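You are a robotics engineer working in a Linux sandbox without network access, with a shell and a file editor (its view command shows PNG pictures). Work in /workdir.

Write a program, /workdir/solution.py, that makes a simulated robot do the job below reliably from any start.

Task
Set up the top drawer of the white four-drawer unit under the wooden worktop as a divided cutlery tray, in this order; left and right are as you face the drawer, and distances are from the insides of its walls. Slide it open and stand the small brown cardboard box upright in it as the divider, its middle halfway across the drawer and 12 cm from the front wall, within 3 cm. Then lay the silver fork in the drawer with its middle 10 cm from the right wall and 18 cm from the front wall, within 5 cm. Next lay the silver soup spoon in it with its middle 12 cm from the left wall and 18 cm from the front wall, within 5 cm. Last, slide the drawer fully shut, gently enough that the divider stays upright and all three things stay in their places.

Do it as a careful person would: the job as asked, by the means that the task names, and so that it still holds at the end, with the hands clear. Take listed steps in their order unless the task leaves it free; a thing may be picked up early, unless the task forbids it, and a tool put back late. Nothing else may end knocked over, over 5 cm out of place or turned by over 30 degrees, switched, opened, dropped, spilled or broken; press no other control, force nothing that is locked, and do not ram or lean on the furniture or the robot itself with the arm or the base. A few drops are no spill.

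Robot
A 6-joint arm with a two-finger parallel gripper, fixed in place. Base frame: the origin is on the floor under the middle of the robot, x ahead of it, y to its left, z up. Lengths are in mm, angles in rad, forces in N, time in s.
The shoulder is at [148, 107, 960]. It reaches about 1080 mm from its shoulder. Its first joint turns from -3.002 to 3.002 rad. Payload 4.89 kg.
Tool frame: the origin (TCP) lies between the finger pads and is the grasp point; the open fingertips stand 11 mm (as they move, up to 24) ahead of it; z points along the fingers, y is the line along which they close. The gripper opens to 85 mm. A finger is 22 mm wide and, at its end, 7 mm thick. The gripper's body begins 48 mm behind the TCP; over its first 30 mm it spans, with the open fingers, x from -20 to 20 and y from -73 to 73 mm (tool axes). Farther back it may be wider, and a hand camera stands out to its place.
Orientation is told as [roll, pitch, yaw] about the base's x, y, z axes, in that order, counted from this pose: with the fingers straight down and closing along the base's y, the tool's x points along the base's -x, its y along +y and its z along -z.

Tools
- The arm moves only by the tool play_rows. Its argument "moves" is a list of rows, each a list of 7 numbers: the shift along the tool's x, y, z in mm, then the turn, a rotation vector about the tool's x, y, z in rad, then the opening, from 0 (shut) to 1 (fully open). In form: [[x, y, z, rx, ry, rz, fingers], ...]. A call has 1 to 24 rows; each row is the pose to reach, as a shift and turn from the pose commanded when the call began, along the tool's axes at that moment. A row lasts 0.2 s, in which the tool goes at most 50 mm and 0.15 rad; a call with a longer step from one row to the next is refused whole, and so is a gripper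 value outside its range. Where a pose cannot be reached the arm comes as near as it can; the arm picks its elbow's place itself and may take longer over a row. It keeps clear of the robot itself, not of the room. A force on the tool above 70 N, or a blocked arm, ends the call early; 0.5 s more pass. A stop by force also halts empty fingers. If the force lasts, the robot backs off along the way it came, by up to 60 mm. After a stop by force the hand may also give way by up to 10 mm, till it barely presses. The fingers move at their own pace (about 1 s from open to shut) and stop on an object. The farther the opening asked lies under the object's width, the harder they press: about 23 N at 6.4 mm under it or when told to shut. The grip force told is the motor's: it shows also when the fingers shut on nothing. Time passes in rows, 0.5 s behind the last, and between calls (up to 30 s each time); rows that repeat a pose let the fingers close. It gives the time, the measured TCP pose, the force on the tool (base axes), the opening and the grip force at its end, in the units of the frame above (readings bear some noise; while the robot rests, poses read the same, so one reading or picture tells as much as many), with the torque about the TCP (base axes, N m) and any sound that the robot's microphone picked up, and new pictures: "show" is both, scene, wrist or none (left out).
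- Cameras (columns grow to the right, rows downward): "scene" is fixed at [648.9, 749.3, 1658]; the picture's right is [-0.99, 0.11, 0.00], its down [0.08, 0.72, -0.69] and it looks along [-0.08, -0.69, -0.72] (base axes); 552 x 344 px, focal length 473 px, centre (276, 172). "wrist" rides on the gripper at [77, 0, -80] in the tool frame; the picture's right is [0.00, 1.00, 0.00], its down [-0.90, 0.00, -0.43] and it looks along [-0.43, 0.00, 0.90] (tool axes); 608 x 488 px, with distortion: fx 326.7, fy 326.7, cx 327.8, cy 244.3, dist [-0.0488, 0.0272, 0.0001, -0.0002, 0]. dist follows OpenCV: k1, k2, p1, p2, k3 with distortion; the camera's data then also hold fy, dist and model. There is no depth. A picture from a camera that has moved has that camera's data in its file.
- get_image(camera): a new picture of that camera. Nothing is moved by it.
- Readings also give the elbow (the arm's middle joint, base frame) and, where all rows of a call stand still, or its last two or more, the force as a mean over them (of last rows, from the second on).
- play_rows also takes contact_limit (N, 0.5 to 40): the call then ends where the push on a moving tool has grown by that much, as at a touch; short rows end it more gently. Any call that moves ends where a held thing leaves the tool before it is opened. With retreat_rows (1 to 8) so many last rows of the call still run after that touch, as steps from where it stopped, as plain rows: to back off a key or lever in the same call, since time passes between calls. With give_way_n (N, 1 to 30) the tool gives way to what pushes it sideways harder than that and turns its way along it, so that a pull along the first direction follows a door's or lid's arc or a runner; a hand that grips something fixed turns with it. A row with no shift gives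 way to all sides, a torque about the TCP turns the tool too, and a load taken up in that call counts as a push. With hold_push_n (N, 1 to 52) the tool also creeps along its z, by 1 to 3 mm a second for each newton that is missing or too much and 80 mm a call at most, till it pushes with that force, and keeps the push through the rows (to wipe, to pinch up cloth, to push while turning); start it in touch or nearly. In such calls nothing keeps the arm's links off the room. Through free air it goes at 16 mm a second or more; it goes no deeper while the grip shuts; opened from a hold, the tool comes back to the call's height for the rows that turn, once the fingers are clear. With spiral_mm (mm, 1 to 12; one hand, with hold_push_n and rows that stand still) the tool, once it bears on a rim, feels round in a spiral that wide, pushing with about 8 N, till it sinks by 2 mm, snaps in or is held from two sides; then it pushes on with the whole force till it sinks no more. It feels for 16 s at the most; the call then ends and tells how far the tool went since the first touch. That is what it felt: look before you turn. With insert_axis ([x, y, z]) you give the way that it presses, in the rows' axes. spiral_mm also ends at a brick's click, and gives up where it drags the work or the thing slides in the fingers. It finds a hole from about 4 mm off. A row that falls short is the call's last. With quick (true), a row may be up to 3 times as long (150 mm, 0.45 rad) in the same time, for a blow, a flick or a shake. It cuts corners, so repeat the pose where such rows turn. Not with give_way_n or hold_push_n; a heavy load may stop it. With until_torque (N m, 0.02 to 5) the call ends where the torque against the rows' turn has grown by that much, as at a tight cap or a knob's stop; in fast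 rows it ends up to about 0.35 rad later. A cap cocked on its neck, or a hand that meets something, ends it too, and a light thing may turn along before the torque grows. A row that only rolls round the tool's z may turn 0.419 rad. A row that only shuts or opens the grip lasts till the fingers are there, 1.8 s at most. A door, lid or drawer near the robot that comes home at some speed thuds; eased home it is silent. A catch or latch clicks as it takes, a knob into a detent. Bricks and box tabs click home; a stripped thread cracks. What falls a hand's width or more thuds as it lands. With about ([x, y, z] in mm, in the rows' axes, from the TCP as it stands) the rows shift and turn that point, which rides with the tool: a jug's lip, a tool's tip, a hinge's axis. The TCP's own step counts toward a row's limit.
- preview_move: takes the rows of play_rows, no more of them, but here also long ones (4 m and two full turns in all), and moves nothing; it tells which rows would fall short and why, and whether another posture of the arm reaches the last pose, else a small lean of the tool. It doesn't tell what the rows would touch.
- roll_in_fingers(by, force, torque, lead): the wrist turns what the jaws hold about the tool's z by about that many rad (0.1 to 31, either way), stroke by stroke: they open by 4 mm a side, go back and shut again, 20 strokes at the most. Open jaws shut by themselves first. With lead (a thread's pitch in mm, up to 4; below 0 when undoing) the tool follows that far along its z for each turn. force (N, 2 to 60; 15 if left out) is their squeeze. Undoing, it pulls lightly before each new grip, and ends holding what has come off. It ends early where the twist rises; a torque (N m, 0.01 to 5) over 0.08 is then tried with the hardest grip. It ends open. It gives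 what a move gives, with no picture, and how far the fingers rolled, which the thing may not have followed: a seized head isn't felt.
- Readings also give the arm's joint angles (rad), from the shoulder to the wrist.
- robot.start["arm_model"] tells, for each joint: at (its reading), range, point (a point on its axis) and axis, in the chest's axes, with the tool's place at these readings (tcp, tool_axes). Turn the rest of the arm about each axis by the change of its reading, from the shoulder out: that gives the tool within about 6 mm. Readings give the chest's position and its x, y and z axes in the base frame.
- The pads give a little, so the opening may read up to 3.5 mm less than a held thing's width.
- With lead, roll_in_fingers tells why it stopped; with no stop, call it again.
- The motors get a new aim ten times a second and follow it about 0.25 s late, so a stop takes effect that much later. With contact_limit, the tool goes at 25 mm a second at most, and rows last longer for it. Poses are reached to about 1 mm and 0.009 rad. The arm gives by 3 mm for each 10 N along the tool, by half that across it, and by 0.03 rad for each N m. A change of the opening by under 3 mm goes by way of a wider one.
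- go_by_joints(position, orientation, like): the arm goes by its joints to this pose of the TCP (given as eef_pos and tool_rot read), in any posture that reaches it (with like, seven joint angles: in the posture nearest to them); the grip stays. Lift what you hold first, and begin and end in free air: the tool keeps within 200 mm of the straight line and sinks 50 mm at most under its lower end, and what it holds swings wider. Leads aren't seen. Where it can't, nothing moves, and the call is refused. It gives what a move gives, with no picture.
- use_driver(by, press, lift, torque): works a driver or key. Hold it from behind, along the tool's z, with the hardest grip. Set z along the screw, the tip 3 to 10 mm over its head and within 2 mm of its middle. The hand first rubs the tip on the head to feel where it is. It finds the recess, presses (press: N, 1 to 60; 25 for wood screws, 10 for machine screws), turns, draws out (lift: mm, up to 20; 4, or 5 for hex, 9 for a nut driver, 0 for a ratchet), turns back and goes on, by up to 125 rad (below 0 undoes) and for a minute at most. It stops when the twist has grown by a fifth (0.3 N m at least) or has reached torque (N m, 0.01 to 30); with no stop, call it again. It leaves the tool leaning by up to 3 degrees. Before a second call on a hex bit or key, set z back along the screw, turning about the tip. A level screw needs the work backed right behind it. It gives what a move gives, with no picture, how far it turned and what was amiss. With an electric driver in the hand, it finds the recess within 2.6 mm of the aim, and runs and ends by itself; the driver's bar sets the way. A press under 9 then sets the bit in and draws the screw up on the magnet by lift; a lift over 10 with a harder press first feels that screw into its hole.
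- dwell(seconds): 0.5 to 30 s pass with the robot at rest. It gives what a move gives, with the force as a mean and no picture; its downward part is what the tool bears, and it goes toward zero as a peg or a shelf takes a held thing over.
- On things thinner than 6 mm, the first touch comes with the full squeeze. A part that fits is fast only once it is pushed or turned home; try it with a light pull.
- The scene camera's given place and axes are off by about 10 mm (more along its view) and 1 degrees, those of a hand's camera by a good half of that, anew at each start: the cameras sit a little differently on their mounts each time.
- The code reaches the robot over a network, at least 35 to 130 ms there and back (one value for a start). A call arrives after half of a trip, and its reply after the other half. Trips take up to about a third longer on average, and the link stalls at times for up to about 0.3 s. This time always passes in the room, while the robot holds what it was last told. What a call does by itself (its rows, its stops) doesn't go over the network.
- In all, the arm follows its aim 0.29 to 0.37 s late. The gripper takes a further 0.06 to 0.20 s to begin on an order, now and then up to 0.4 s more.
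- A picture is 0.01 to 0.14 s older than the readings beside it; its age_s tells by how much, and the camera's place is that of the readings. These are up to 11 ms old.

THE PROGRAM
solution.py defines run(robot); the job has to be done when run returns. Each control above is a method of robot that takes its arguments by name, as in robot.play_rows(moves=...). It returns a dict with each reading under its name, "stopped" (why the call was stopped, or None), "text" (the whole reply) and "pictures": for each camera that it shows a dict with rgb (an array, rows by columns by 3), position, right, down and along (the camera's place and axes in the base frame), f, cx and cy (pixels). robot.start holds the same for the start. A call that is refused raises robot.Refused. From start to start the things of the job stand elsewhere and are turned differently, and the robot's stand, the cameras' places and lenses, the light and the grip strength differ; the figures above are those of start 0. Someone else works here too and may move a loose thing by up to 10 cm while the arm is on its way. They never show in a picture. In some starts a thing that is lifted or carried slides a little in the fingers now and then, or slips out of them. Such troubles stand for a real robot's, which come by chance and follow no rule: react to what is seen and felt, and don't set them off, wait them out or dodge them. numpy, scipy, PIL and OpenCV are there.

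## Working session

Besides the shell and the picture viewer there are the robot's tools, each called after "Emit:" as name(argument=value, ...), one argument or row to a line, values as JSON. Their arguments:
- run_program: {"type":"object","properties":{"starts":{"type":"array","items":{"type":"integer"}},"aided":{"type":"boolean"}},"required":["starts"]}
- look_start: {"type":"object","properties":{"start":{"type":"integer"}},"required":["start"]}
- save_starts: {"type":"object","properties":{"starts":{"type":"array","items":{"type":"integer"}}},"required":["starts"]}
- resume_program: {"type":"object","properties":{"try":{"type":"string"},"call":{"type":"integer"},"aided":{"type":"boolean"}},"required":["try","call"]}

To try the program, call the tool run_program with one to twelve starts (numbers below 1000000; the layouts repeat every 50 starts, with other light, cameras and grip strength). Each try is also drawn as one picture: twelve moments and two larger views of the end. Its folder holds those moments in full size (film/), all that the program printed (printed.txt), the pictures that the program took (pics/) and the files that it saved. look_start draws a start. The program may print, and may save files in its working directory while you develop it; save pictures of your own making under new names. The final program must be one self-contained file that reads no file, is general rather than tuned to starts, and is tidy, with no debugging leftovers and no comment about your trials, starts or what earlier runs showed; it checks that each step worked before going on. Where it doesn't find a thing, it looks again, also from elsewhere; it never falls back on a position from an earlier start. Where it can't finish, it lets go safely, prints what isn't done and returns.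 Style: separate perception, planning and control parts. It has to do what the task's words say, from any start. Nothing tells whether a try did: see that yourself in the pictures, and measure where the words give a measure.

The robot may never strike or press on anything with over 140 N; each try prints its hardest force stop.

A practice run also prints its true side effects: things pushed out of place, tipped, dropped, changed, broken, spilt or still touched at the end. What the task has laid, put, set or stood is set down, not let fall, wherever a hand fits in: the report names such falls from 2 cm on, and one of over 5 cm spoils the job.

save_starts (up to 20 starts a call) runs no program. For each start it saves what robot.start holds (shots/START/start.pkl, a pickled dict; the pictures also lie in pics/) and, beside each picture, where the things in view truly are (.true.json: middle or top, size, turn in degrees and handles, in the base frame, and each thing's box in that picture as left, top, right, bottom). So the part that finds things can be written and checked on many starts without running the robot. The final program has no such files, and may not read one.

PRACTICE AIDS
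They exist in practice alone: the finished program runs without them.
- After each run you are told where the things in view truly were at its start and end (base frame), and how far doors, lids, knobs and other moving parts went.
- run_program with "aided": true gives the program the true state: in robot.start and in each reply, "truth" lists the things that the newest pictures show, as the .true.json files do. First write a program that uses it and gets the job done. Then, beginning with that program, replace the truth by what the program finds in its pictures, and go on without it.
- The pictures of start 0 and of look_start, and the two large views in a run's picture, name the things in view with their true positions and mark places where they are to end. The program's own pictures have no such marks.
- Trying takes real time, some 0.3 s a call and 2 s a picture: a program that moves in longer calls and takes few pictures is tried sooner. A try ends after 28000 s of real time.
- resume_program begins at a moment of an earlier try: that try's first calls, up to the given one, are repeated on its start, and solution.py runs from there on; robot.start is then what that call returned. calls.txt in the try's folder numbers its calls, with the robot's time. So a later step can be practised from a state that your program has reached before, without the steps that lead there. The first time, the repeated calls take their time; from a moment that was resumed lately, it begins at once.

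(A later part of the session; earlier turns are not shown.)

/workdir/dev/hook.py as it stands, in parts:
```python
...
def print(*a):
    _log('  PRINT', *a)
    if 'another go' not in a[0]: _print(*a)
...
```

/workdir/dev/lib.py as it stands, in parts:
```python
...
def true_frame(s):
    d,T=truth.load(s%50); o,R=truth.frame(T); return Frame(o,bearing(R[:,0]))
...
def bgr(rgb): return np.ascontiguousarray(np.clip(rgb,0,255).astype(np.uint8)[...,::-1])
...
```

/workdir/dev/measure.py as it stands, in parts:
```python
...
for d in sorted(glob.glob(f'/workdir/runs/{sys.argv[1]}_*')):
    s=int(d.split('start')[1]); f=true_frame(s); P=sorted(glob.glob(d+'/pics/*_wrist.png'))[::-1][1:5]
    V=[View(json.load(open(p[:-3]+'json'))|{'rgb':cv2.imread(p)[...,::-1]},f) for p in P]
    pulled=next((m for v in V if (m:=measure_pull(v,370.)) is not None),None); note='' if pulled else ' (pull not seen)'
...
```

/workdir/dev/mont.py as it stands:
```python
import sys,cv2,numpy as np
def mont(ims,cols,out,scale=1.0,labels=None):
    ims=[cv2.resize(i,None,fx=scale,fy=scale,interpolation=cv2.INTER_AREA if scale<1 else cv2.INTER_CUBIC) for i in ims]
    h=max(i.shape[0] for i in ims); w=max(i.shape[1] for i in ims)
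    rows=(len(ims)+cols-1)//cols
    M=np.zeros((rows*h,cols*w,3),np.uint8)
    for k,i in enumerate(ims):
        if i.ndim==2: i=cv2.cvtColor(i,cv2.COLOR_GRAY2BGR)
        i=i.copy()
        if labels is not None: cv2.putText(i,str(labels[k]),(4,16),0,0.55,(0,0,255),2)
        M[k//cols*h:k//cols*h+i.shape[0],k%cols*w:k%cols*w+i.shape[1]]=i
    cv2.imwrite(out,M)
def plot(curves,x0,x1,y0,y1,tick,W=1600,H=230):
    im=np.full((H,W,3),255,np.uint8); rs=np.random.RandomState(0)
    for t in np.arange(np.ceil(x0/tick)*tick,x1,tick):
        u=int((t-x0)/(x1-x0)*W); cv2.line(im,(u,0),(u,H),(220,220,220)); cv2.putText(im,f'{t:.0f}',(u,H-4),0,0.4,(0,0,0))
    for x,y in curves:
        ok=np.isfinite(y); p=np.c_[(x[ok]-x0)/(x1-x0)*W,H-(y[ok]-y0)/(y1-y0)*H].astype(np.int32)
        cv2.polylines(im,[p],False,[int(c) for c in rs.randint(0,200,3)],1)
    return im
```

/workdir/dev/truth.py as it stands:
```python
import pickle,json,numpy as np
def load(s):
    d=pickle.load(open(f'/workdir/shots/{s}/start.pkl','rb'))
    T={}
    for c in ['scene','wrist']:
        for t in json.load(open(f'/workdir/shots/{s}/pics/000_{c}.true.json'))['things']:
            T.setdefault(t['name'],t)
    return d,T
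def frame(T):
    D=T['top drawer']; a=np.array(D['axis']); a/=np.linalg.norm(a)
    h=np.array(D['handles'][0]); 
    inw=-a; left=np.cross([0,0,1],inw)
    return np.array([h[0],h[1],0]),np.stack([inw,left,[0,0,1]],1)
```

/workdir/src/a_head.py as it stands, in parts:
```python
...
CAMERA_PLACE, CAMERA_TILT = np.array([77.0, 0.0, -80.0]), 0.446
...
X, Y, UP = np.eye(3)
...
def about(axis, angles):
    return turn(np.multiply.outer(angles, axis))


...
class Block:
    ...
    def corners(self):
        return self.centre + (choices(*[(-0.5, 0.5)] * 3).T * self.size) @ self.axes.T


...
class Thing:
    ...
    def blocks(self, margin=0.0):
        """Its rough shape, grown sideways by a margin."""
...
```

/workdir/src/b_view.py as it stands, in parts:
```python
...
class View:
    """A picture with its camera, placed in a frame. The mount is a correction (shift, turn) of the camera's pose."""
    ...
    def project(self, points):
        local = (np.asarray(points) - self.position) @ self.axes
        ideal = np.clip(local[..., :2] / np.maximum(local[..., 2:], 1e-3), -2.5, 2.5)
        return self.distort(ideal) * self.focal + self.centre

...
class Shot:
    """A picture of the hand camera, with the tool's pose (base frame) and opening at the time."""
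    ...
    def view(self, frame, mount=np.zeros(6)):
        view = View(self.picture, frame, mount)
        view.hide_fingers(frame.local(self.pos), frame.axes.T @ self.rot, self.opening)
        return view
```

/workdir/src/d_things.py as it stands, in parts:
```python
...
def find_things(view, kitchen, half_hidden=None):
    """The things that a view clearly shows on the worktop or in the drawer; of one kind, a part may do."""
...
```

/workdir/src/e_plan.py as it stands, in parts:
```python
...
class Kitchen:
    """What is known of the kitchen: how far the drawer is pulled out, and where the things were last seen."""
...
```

View /workdir/view/a.png

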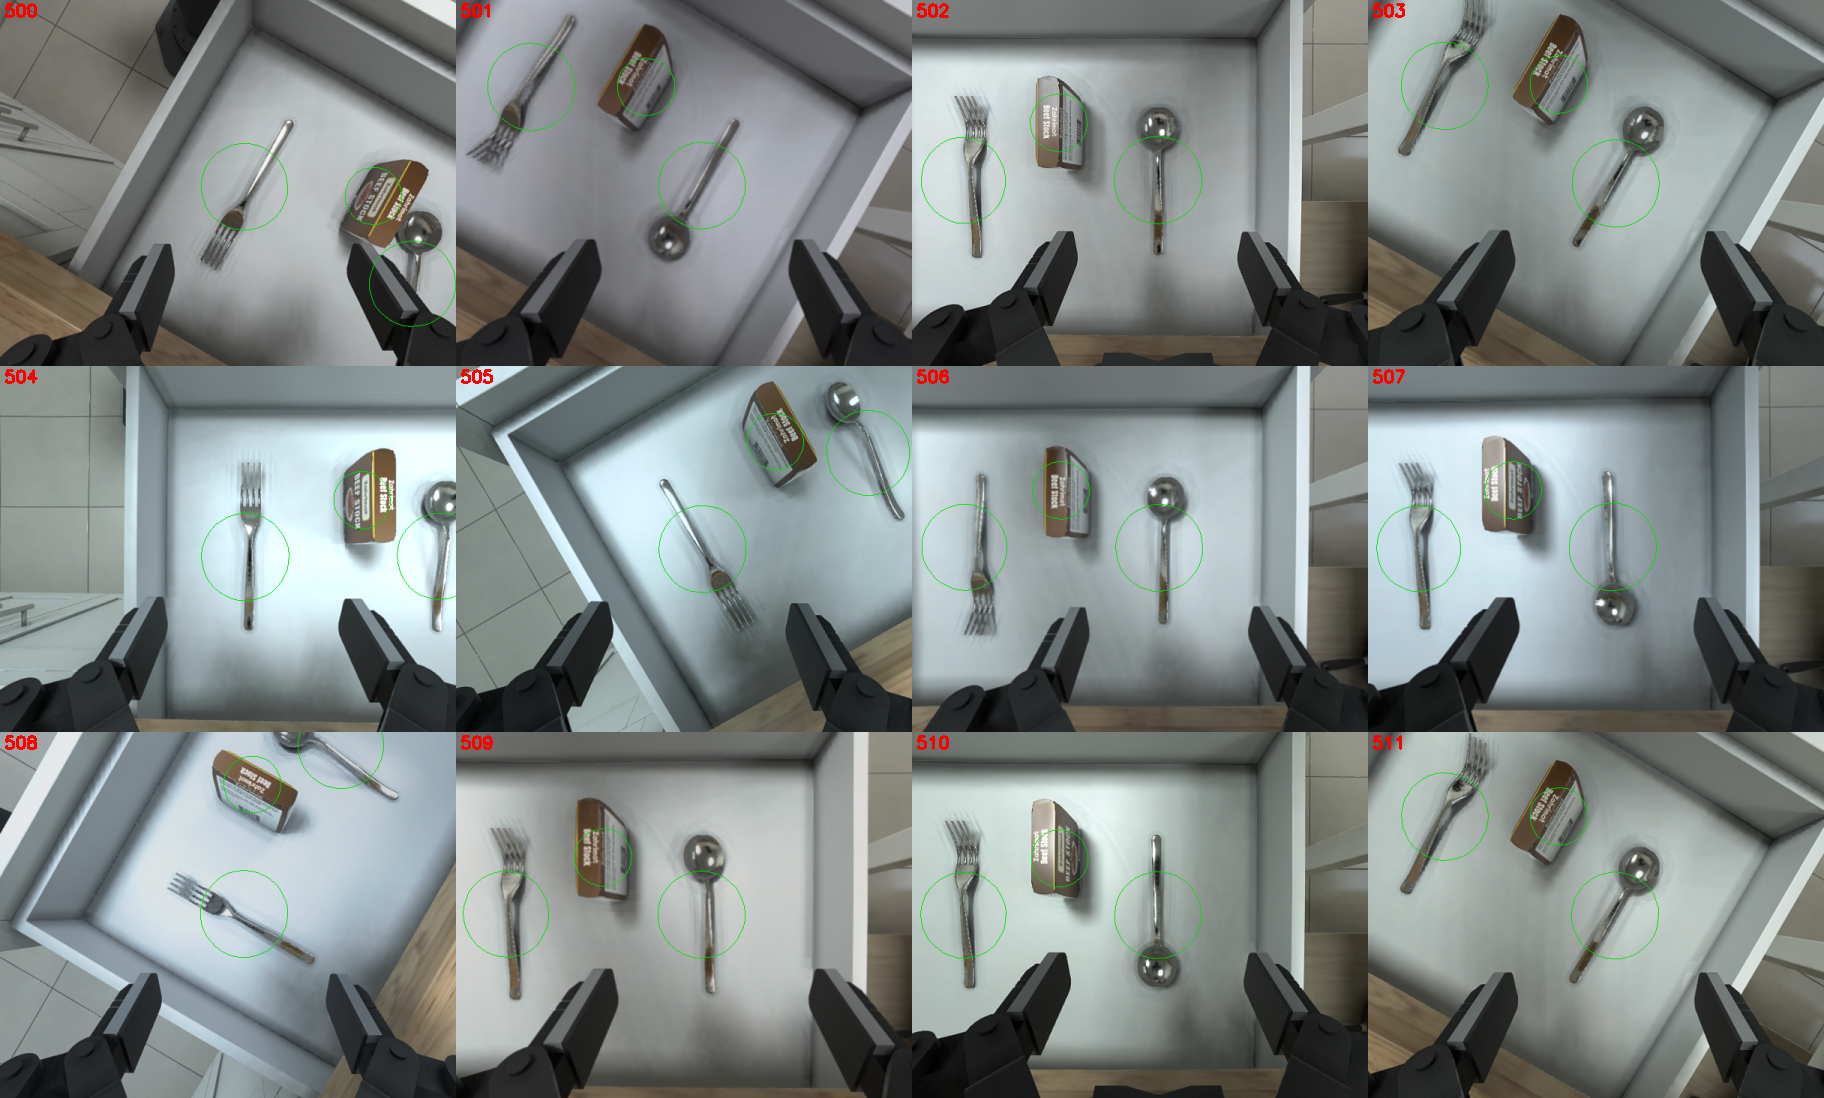

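```bash
cd /workdir/dev && sed -i 's/\[::-1\]\[1:5\]/[::-1][:5]/' measure.py && python measure.py 039; cp ../solution.py ../solution_final_039.py.bak
```

```text
500 box front 123 side 10 miss 10 h72 | fork front 180 side 110 miss 10 h22 | spoon front 183 side 117 miss 4 h18  (pull not seen)
501 box front 124 side -2 miss 5 h72 | fork front 182 side 98 miss 3 h22 | spoon front 189 side 121 miss 9 h18  (pull not seen)
502 box front 124 side -1 miss 4 h72 | fork front 180 side 103 miss 3 h22 | spoon front 183 side 124 miss 5 h18  (pull not seen)
503 box front 119 side -4 miss 4 h72 | fork front 180 side 91 miss 9 h22 | spoon front 179 side 125 miss 5 h18  (pull not seen)
504 box front 121 side 6 miss 6 h72 | fork front 170 side 108 miss 12 h22 | spoon front 180 side 116 miss 4 h18 
505 box front 117 side -0 miss 3 h72 | fork front 178 side 103 miss 4 h22 | spoon front 177 side 119 miss 3 h18 
506 box front 122 side 6 miss 6 h72 | fork front 179 side 117 miss 17 h22 pic-1 | spoon front 182 side 117 miss 3 h18  (pull not seen)
507 box front 118 side -3 miss 3 h72 | fork front 178 side 98 miss 3 h22 | spoon front 177 side 124 miss 5 h18 
508 box front 126 side -7 miss 9 h72 | fork front 188 side 93 miss 11 h22 | spoon front 185 side 130 miss 11 h18  (pull not seen)
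509 box front 122 side 9 miss 9 h72 | fork front 186 side 108 miss 10 h22 | spoon front 182 side 110 miss 11 h18  (pull not seen)
510 box front 122 side -2 miss 3 h72 | fork front 175 side 98 miss 6 h22 | spoon front 179 side 124 miss 4 h18 
511 box front 124 side -3 miss 5 h72 | fork front 185 side 96 miss 6 h22 | spoon front 183 side 126 miss 7 h18 
```

Emit:
run_program(
  starts=[512,513,514,515,516,517,518,519,520,521,522,523],
)

```text
start 512: the program ran to its end; ended at 380 s after 175 calls; force stops 0; side effects: none; picture: runs/040_start512/film.png
truly, at the start (base frame, mm): top drawer middle [606.0, 946.0, 778.0], slid to 0.0 (shut 0.0, open 475.0); stock cube box middle [558.0, 798.0, 946.0], turned -45.0 degrees; fork middle [607.0, 897.0, 921.0], turned -30.0 degrees; soup spoon middle [658.0, 642.0, 919.0], turned -129.0 degrees
truly, at the end (base frame, mm): top drawer middle [606.0, 946.0, 778.0], slid to 0.0 (shut 0.0, open 475.0)
truly, parts that move: top drawer slides from 0 (shut) to 475 (open) mm: 0 at the start, 0 to 368.1 on the way, 0 at the end; kettle switch turns from 0 (shut) to 14 (open) degrees: 0 at the start, 0 to 0 on the way, 0 at the end; kettle lid turns from 0 (shut) to 82 (open) degrees: -0 at the start, -0 to -0 on the way, -0 at the end; second drawer slides from 0 (shut) to 475 (open) mm: 0 at the start, 0 to 0 on the way, 0 at the end; third drawer slides from 0 (shut) to 475 (open) mm: 0 at the start, 0 to 0 on the way, 0 at the end
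The fork needs another go: a move was cut short (stopped in row 12: the held thing left the tool; the commanded pose is now the measured one).
The cutlery tray is set up and the drawer is shut.

start 513: the program ran to its end; ended at 367 s after 172 calls; force stops 0; side effects: none; picture: runs/040_start513/film.png
truly, at the start (base frame, mm): top drawer middle [805.0, -676.0, 778.0], slid to 0.0 (shut 0.0, open 475.0); stock cube box middle [669.0, -740.0, 946.0], turned -135.0 degrees; fork middle [684.0, -626.0, 921.0], turned -135.0 degrees; soup spoon middle [431.0, -747.0, 919.0], turned -148.0 degrees
truly, at the end (base frame, mm): top drawer middle [805.0, -676.0, 778.0], slid to 0.0 (shut 0.0, open 475.0)
truly, parts that move: top drawer slides from 0 (shut) to 475 (open) mm: 0 at the start, 0 to 366.7 on the way, 0 at the end; kettle switch turns from 0 (shut) to 14 (open) degrees: 0 at the start, 0 to 0 on the way, 0 at the end; second drawer slides from 0 (shut) to 475 (open) mm: 0 at the start, 0 to 0 on the way, 0 at the end; third drawer slides from 0 (shut) to 475 (open) mm: 0 at the start, 0 to 0 on the way, 0 at the end
The fork needs another go: it is no longer where it was.
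The cutlery tray is set up and the drawer is shut.

start 514: the program ran to its end; ended at 266 s after 120 calls; force stops 0; side effects: none; picture: runs/040_start514/film.png
truly, at the start (base frame, mm): top drawer middle [641.0, 911.0, 778.0], slid to 0.0 (shut 0.0, open 475.0); stock cube box middle [675.0, 803.0, 946.0], turned -45.0 degrees; fork middle [548.0, 777.0, 921.0], turned 4.0 degrees; soup spoon middle [772.0, 704.0, 919.0], turned 2.0 degrees
truly, at the end (base frame, mm): top drawer middle [641.0, 911.0, 778.0], slid to 0.0 (shut 0.0, open 475.0)
truly, parts that move: top drawer slides from 0 (shut) to 475 (open) mm: 0 at the start, 0 to 369.3 on the way, 0 at the end; kettle switch turns from 0 (shut) to 14 (open) degrees: 0 at the start, 0 to 0 on the way, 0 at the end; second drawer slides from 0 (shut) to 475 (open) mm: 0 at the start, 0 to 0 on the way, 0 at the end; third drawer slides from 0 (shut) to 475 (open) mm: 0 at the start, 0 to 0 on the way, 0 at the end
The spoon needs another go: it is no longer where it was.
The cutlery tray is set up and the drawer is shut.

start 515: the program ran to its end; ended at 310 s after 149 calls; force stops 0; side effects: none; picture: runs/040_start515/film.png
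truly, at the start (base frame, mm): top drawer middle [747.0, 691.0, 778.0], slid to 0.0 (shut 0.0, open 475.0); stock cube box middle [649.0, 526.0, 946.0], turned -90.0 degrees; fork middle [640.0, 680.0, 921.0], turned -68.0 degrees; soup spoon middle [841.0, 393.0, 919.0], turned 28.0 degrees
truly, at the end (base frame, mm): top drawer middle [747.0, 691.0, 778.0], slid to -0.0 (shut 0.0, open 475.0)
truly, parts that move: top drawer slides from 0 (shut) to 475 (open) mm: 0 at the start, 0 to 367.9 on the way, -0 at the end; kettle switch turns from 0 (shut) to 14 (open) degrees: 0 at the start, 0 to 0 on the way, 0 at the end; kettle lid turns from 0 (shut) to 82 (open) degrees: -0 at the start, -0 to -0 on the way, -0 at the end; second drawer slides from 0 (shut) to 475 (open) mm: 0 at the start, 0 to 0 on the way, 0 at the end; third drawer slides from 0 (shut) to 475 (open) mm: 0 at the start, 0 to 0 on the way, 0 at the end
The spoon needs another go: a move was cut short (stopped in row 14: the held thing left the tool; the commanded pose is now the measured one).
The spoon needs another go: a move was cut short (stopped in row 13: the held thing left the tool; the commanded pose is now the measured one).
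The cutlery tray is set up and the drawer is shut.

start 516: the program ran to its end; ended at 258 s after 122 calls; force stops 0; side effects: none; picture: runs/040_start516/film.png
truly, at the start (base frame, mm): top drawer middle [734.0, -747.0, 778.0], slid to 0.0 (shut 0.0, open 475.0); stock cube box middle [566.0, -831.0, 946.0], turned -135.0 degrees; fork middle [583.0, -643.0, 921.0], turned -157.0 degrees; soup spoon middle [418.0, -811.0, 919.0], turned 119.0 degrees
truly, at the end (base frame, mm): top drawer middle [734.0, -747.0, 778.0], slid to 0.0 (shut 0.0, open 475.0)
truly, parts that move: top drawer slides from 0 (shut) to 475 (open) mm: 0 at the start, 0 to 368.8 on the way, 0 at the end; kettle switch turns from 0 (shut) to 14 (open) degrees: 0 at the start, 0 to 0 on the way, 0 at the end; kettle lid turns from 0 (shut) to 82 (open) degrees: -0 at the start, -0 to -0 on the way, -0 at the end; second drawer slides from 0 (shut) to 475 (open) mm: 0 at the start, 0 to 0 on the way, 0 at the end; third drawer slides from 0 (shut) to 475 (open) mm: 0 at the start, 0 to 0 on the way, 0 at the end
The cutlery tray is set up and the drawer is shut.

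start 517: the program ran to its end; ended at 244 s after 110 calls; force stops 0; side effects: none; picture: runs/040_start517/film.png
truly, at the start (base frame, mm): top drawer middle [946.0, -605.0, 778.0], slid to 0.0 (shut 0.0, open 475.0); stock cube box middle [682.0, -646.0, 946.0], turned -135.0 degrees; fork middle [786.0, -523.0, 921.0], turned -38.0 degrees; soup spoon middle [790.0, -726.0, 919.0], turned 129.0 degrees
truly, at the end (base frame, mm): top drawer middle [946.0, -605.0, 778.0], slid to 0.0 (shut 0.0, open 475.0)
truly, parts that move: top drawer slides from 0 (shut) to 475 (open) mm: 0 at the start, 0 to 370.7 on the way, 0 at the end; kettle switch turns from 0 (shut) to 14 (open) degrees: 0 at the start, 0 to 0 on the way, 0 at the end; kettle lid turns from 0 (shut) to 82 (open) degrees: -0 at the start, -0 to -0 on the way, -0 at the end; second drawer slides from 0 (shut) to 475 (open) mm: 0 at the start, 0 to 0 on the way, 0 at the end; third drawer slides from 0 (shut) to 475 (open) mm: 0 at the start, 0 to 0 on the way, 0 at the end
The cutlery tray is set up and the drawer is shut.

start 518: the program ran to its end; ended at 257 s after 112 calls; force stops 0; side effects: none; picture: runs/040_start518/film.png
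truly, at the start (base frame, mm): top drawer middle [1017.0, -322.0, 778.0], slid to 0.0 (shut 0.0, open 475.0); stock cube box middle [845.0, -372.0, 946.0], turned -135.0 degrees; fork middle [849.0, -230.0, 921.0], turned -176.0 degrees; soup spoon middle [904.0, -549.0, 919.0], turned -48.0 degrees
truly, at the end (base frame, mm): top drawer middle [1017.0, -322.0, 778.0], slid to -0.0 (shut 0.0, open 475.0)
truly, parts that move: top drawer slides from 0 (shut) to 475 (open) mm: 0 at the start, 0 to 370 on the way, -0 at the end; kettle switch turns from 0 (shut) to 14 (open) degrees: 0 at the start, 0 to 0 on the way, 0 at the end; second drawer slides from 0 (shut) to 475 (open) mm: 0 at the start, 0 to 0 on the way, 0 at the end; third drawer slides from 0 (shut) to 475 (open) mm: 0 at the start, 0 to 0 on the way, 0 at the end
The cutlery tray is set up and the drawer is shut.

start 519: the program ran to its end; ended at 278 s after 135 calls; force stops 0; side effects: none; picture: runs/040_start519/film.png
truly, at the start (base frame, mm): top drawer middle [997.0, 241.0, 778.0], slid to 0.0 (shut 0.0, open 475.0); stock cube box middle [851.0, 23.0, 946.0], turned -90.0 degrees; fork middle [912.0, 217.0, 921.0], turned -71.0 degrees; soup spoon middle [1009.0, -99.0, 919.0], turned -176.0 degrees
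truly, at the end (base frame, mm): top drawer middle [997.0, 241.0, 778.0], slid to -0.0 (shut 0.0, open 475.0)
truly, parts that move: top drawer slides from 0 (shut) to 475 (open) mm: 0 at the start, 0 to 369.6 on the way, -0 at the end; kettle switch turns from 0 (shut) to 14 (open) degrees: 0 at the start, 0 to 0 on the way, 0 at the end; kettle lid turns from 0 (shut) to 82 (open) degrees: -0 at the start, -0 to -0 on the way, -0 at the end; second drawer slides from 0 (shut) to 475 (open) mm: 0 at the start, 0 to 0 on the way, 0 at the end; third drawer slides from 0 (shut) to 475 (open) mm: 0 at the start, 0 to 0 on the way, 0 at the end; tap spout turns from 0 (shut) to 60 (open) degrees: 0 at the start, 0 to 0 on the way, 0 at the end
The fork needs another go: it isn't properly in the fingers.
The fork needs another go: it is no longer where it was.
The cutlery tray is set up and the drawer is shut.

start 520: the program ran to its end; ended at 244 s after 111 calls; force stops 0; side effects: none; picture: runs/040_start520/film.png
truly, at the start (base frame, mm): top drawer middle [982.0, -570.0, 778.0], slid to 0.0 (shut 0.0, open 475.0); stock cube box middle [813.0, -645.0, 946.0], turned -135.0 degrees; fork middle [891.0, -524.0, 921.0], turned 137.0 degrees; soup spoon middle [657.0, -696.0, 919.0], turned -167.0 degrees
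truly, at the end (base frame, mm): top drawer middle [982.0, -570.0, 778.0], slid to 0.0 (shut 0.0, open 475.0)
truly, parts that move: top drawer slides from 0 (shut) to 475 (open) mm: 0 at the start, 0 to 370 on the way, 0 at the end; kettle switch turns from 0 (shut) to 14 (open) degrees: 0 at the start, 0 to 0 on the way, 0 at the end; kettle lid turns from 0 (shut) to 82 (open) degrees: -0 at the start, -0 to -0 on the way, -0 at the end; second drawer slides from 0 (shut) to 475 (open) mm: 0 at the start, 0 to 0 on the way, 0 at the end; third drawer slides from 0 (shut) to 475 (open) mm: 0 at the start, 0 to 0 on the way, 0 at the end
The cutlery tray is set up and the drawer is shut.

start 521: the program ran to its end; ended at 290 s after 137 calls; force stops 0; side effects: none; picture: runs/040_start521/film.png
truly, at the start (base frame, mm): top drawer middle [997.0, 141.0, 778.0], slid to 0.0 (shut 0.0, open 475.0); stock cube box middle [872.0, -19.0, 946.0], turned -90.0 degrees; fork middle [913.0, 101.0, 921.0], turned 148.0 degrees; soup spoon middle [1069.0, -115.0, 919.0], turned -53.0 degrees
truly, at the end (base frame, mm): top drawer middle [997.0, 141.0, 778.0], slid to -0.0 (shut 0.0, open 475.0)
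truly, parts that move: top drawer slides from 0 (shut) to 475 (open) mm: 0 at the start, 0 to 369.2 on the way, -0 at the end; kettle switch turns from 0 (shut) to 14 (open) degrees: 0 at the start, 0 to 0 on the way, 0 at the end; kettle lid turns from 0 (shut) to 82 (open) degrees: -0 at the start, -0 to -0 on the way, -0 at the end; second drawer slides from 0 (shut) to 475 (open) mm: 0 at the start, 0 to 0 on the way, 0 at the end; third drawer slides from 0 (shut) to 475 (open) mm: 0 at the start, 0 to 0 on the way, 0 at the end
The fork needs another go: it is no longer where it was.
The cutlery tray is set up and the drawer is shut.

start 522: the program ran to its end; ended at 306 s after 146 calls; force stops 0; side effects: none; picture: runs/040_start522/film.png
truly, at the start (base frame, mm): top drawer middle [897.0, 541.0, 778.0], slid to 0.0 (shut 0.0, open 475.0); stock cube box middle [753.0, 389.0, 946.0], turned -90.0 degrees; fork middle [824.0, 535.0, 921.0], turned -42.0 degrees; soup spoon middle [1012.0, 293.0, 919.0], turned -42.0 degrees
truly, at the end (base frame, mm): top drawer middle [897.0, 541.0, 778.0], slid to 0.0 (shut 0.0, open 475.0)
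truly, parts that move: top drawer slides from 0 (shut) to 475 (open) mm: 0 at the start, 0 to 370.2 on the way, 0 at the end; kettle switch turns from 0 (shut) to 14 (open) degrees: 0 at the start, 0 to 0 on the way, 0 at the end; kettle lid turns from 0 (shut) to 82 (open) degrees: -0 at the start, -0 to -0 on the way, -0 at the end; second drawer slides from 0 (shut) to 475 (open) mm: 0 at the start, 0 to 0 on the way, 0 at the end; third drawer slides from 0 (shut) to 475 (open) mm: 0 at the start, 0 to 0 on the way, 0 at the end; tap spout turns from 0 (shut) to 60 (open) degrees: 0 at the start, 0 to 0 on the way, 0 at the end
The spoon needs another go: it is no longer where it was.
The spoon needs another go: it isn't properly in the fingers.
The cutlery tray is set up and the drawer is shut.

start 523: the program ran to its end; ended at 229 s after 107 calls; force stops 0; side effects: none; picture: runs/040_start523/film.png
truly, at the start (base frame, mm): top drawer middle [875.0, -464.0, 778.0], slid to 0.0 (shut 0.0, open 475.0); stock cube box middle [645.0, -451.0, 946.0], turned -135.0 degrees; fork middle [770.0, -443.0, 921.0], turned -142.0 degrees; soup spoon middle [827.0, -611.0, 919.0], turned -117.0 degrees
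truly, at the end (base frame, mm): top drawer middle [875.0, -464.0, 778.0], slid to 0.0 (shut 0.0, open 475.0)
truly, parts that move: top drawer slides from 0 (shut) to 475 (open) mm: 0 at the start, 0 to 369.8 on the way, 0 at the end; kettle switch turns from 0 (shut) to 14 (open) degrees: 0 at the start, 0 to 0 on the way, 0 at the end; kettle lid turns from 0 (shut) to 82 (open) degrees: -0 at the start, -0 to -0 on the way, -0 at the end; second drawer slides from 0 (shut) to 475 (open) mm: 0 at the start, 0 to 0 on the way, 0 at the end; third drawer slides from 0 (shut) to 475 (open) mm: 0 at the start, 0 to 0 on the way, 0 at the end
The cutlery tray is set up and the drawer is shut.
```

```bash
cd /workdir/dev && python measure.py 040
```

```text
512 box front 123 side -1 miss 3 h72 | fork front 185 side 103 miss 6 h22 | spoon front 181 side 122 miss 2 h18  (pull not seen)
513 box front 126 side -1 miss 7 h72 | fork front 183 side 103 miss 4 h22 | spoon front 185 side 124 miss 6 h18  (pull not seen)
514 box front 121 side 3 miss 3 h72 | fork front 180 side 106 miss 6 h22 | spoon front 183 side 111 miss 9 h18  (pull not seen)
515 box front 122 side -5 miss 5 h72 | fork front 190 side 93 miss 12 h22 | spoon front 182 side 121 miss 2 h18  (pull not seen)
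516 box front 117 side 3 miss 4 h72 | fork front 183 side 106 miss 7 h22 | spoon front 179 side 116 miss 4 h18 
517 box front 119 side 1 miss 1 h72 | fork front 178 side 108 miss 8 h22 | spoon front 179 side 118 miss 2 h18  (pull not seen)
518 box front 120 side -1 miss 2 h72 | fork front 384 side 89 miss 204 h25 ODD | spoon front 183 side 117 miss 4 h18  (pull not seen)
519 box front 120 side 1 miss 1 h72 | fork front 189 side 100 miss 9 h22 | spoon front 182 side 121 miss 2 h18 
520 box front 118 side -2 miss 3 h72 | fork front 185 side 103 miss 6 h22 | spoon front 182 side 121 miss 3 h18  (pull not seen)
521 box front 117 side -0 miss 3 h72 | fork front 178 side 102 miss 3 h22 | spoon front 172 side 127 miss 10 h18  (pull not seen)
522 box front 121 side -8 miss 8 h72 | fork front 175 side 93 miss 9 h22 | spoon front 181 side 129 miss 9 h18 
523 box front 122 side -2 miss 3 h72 | fork front 184 side 95 miss 6 h22 | spoon front 337 side 333 miss 264 h18 ODD  (pull not seen)
```

View /workdir/view/a.png

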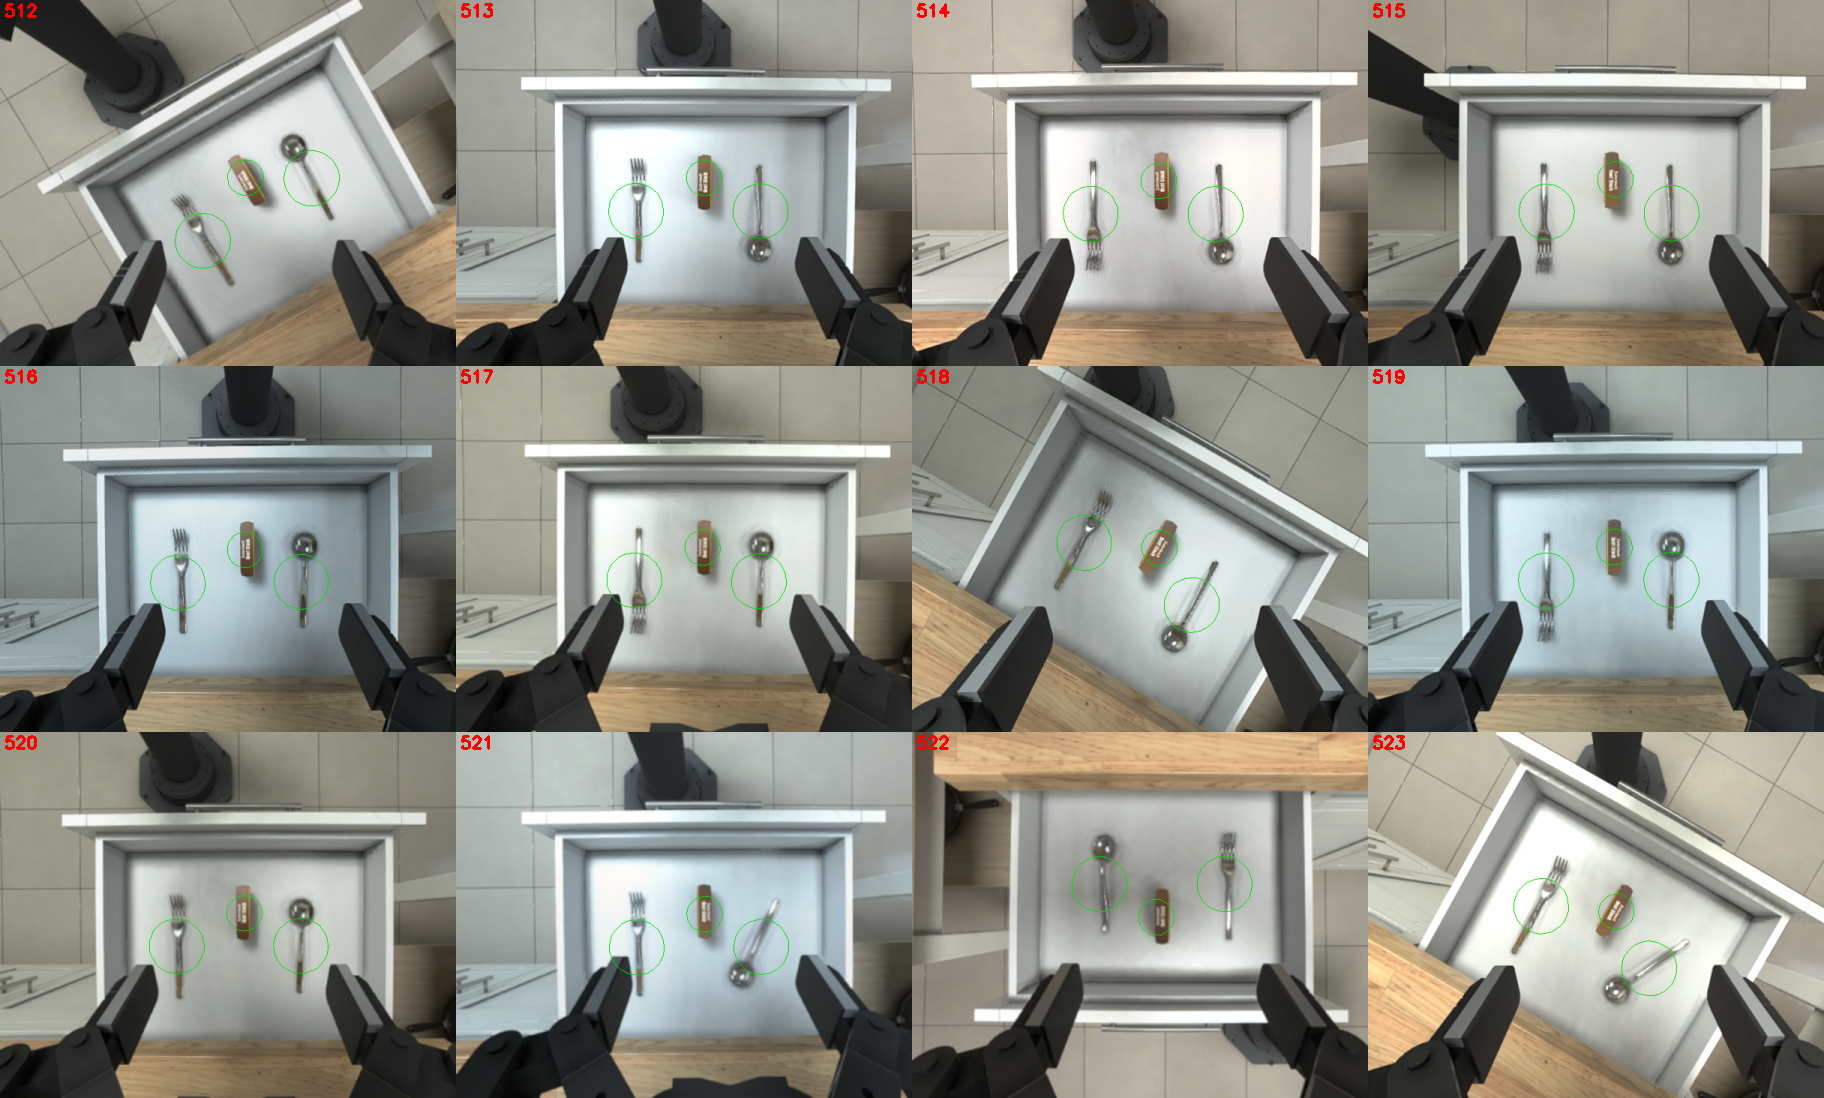

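```bash
cd /workdir/dev && python - <<'E'
from lib import *
import json
def load(p,f,mask):
    pic=json.load(open(p[:-3]+'json'))|{'rgb':cv2.imread(p)[...,::-1]}
    rot=np.stack([pic['right'],pic['down'],pic['along']],1)@about(UP,-np.pi/2)@about(Y,CAMERA_TILT)
    return Shot(pic,np.array(pic['position'])-rot@CAMERA_PLACE,rot,85.).view(f) if mask else View(pic,f)
ims=[];lab=[]
for s in (518,523):
    p=sorted(glob.glob(f'/workdir/runs/040_start{s}/pics/*_wrist.png'))[-1]
    for mask in (0,1):
        v=load(p,true_frame(s),mask); F=find_things(v,Kitchen(370.)); im=bgr(v.rgb); im[v.free==0]//=2; im[v.free==0,2]+=60
        print(s,'fingers masked' if mask else 'unmasked',{k.name:t.centre.round().tolist() for k,t in F.items()})
        for k,t in F.items():
            for b in t.blocks(): cv2.polylines(im,[cv2.convexHull(v.project(b.corners()).round().astype(np.int32))],True,(0,255,0))
        ims.append(im); lab.append(f'{s} mask{mask}')
mont(ims,4,'../view/a.png',.75,lab)
E
```

```text
518 unmasked {'fork': [81.0, -134.0, 922.0], 'box': [-182.0, -1.0, 796.0], 'spoon': [-120.0, 106.0, 769.0]}
518 fingers masked {'box': [-182.0, -1.0, 796.0], 'spoon': [-120.0, 106.0, 769.0], 'fork': [-122.0, -128.0, 771.0]}
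523 unmasked {'spoon': [35.0, -110.0, 919.0], 'box': [-180.0, -2.0, 796.0], 'fork': [-118.0, -128.0, 771.0]}
523 fingers masked {'box': [-180.0, -2.0, 796.0], 'fork': [-118.0, -128.0, 771.0], 'spoon': [-118.0, 100.0, 769.0]}
```

View /workdir/view/a.png

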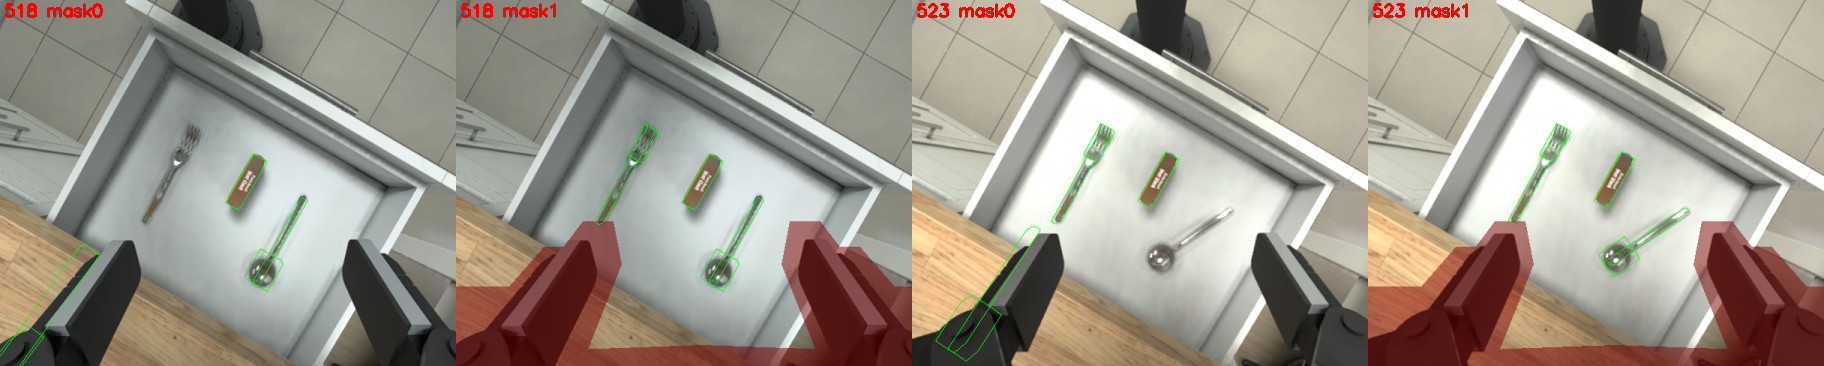

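```bash
cd /workdir/dev && python - <<'E'
s=open('measure.py').read()
s=s.replace("ims=[];lab=[]\n","""def load(p,f):
    pic=json.load(open(p[:-3]+'json'))|{'rgb':cv2.imread(p)[...,::-1]}
    rot=np.stack([pic['right'],pic['down'],pic['along']],1)@about(UP,-np.pi/2)@about(Y,CAMERA_TILT)
    return Shot(pic,np.array(pic['position'])-rot@CAMERA_PLACE,rot,85.).view(f)
ims=[];lab=[]
""",1)
s=s.replace("V=[View(json.load(open(p[:-3]+'json'))|{'rgb':cv2.imread(p)[...,::-1]},f) for p in P]","V=[load(p,f) for p in P]")
open('measure.py','w').write(s)
E
```

```text
(no output)
```

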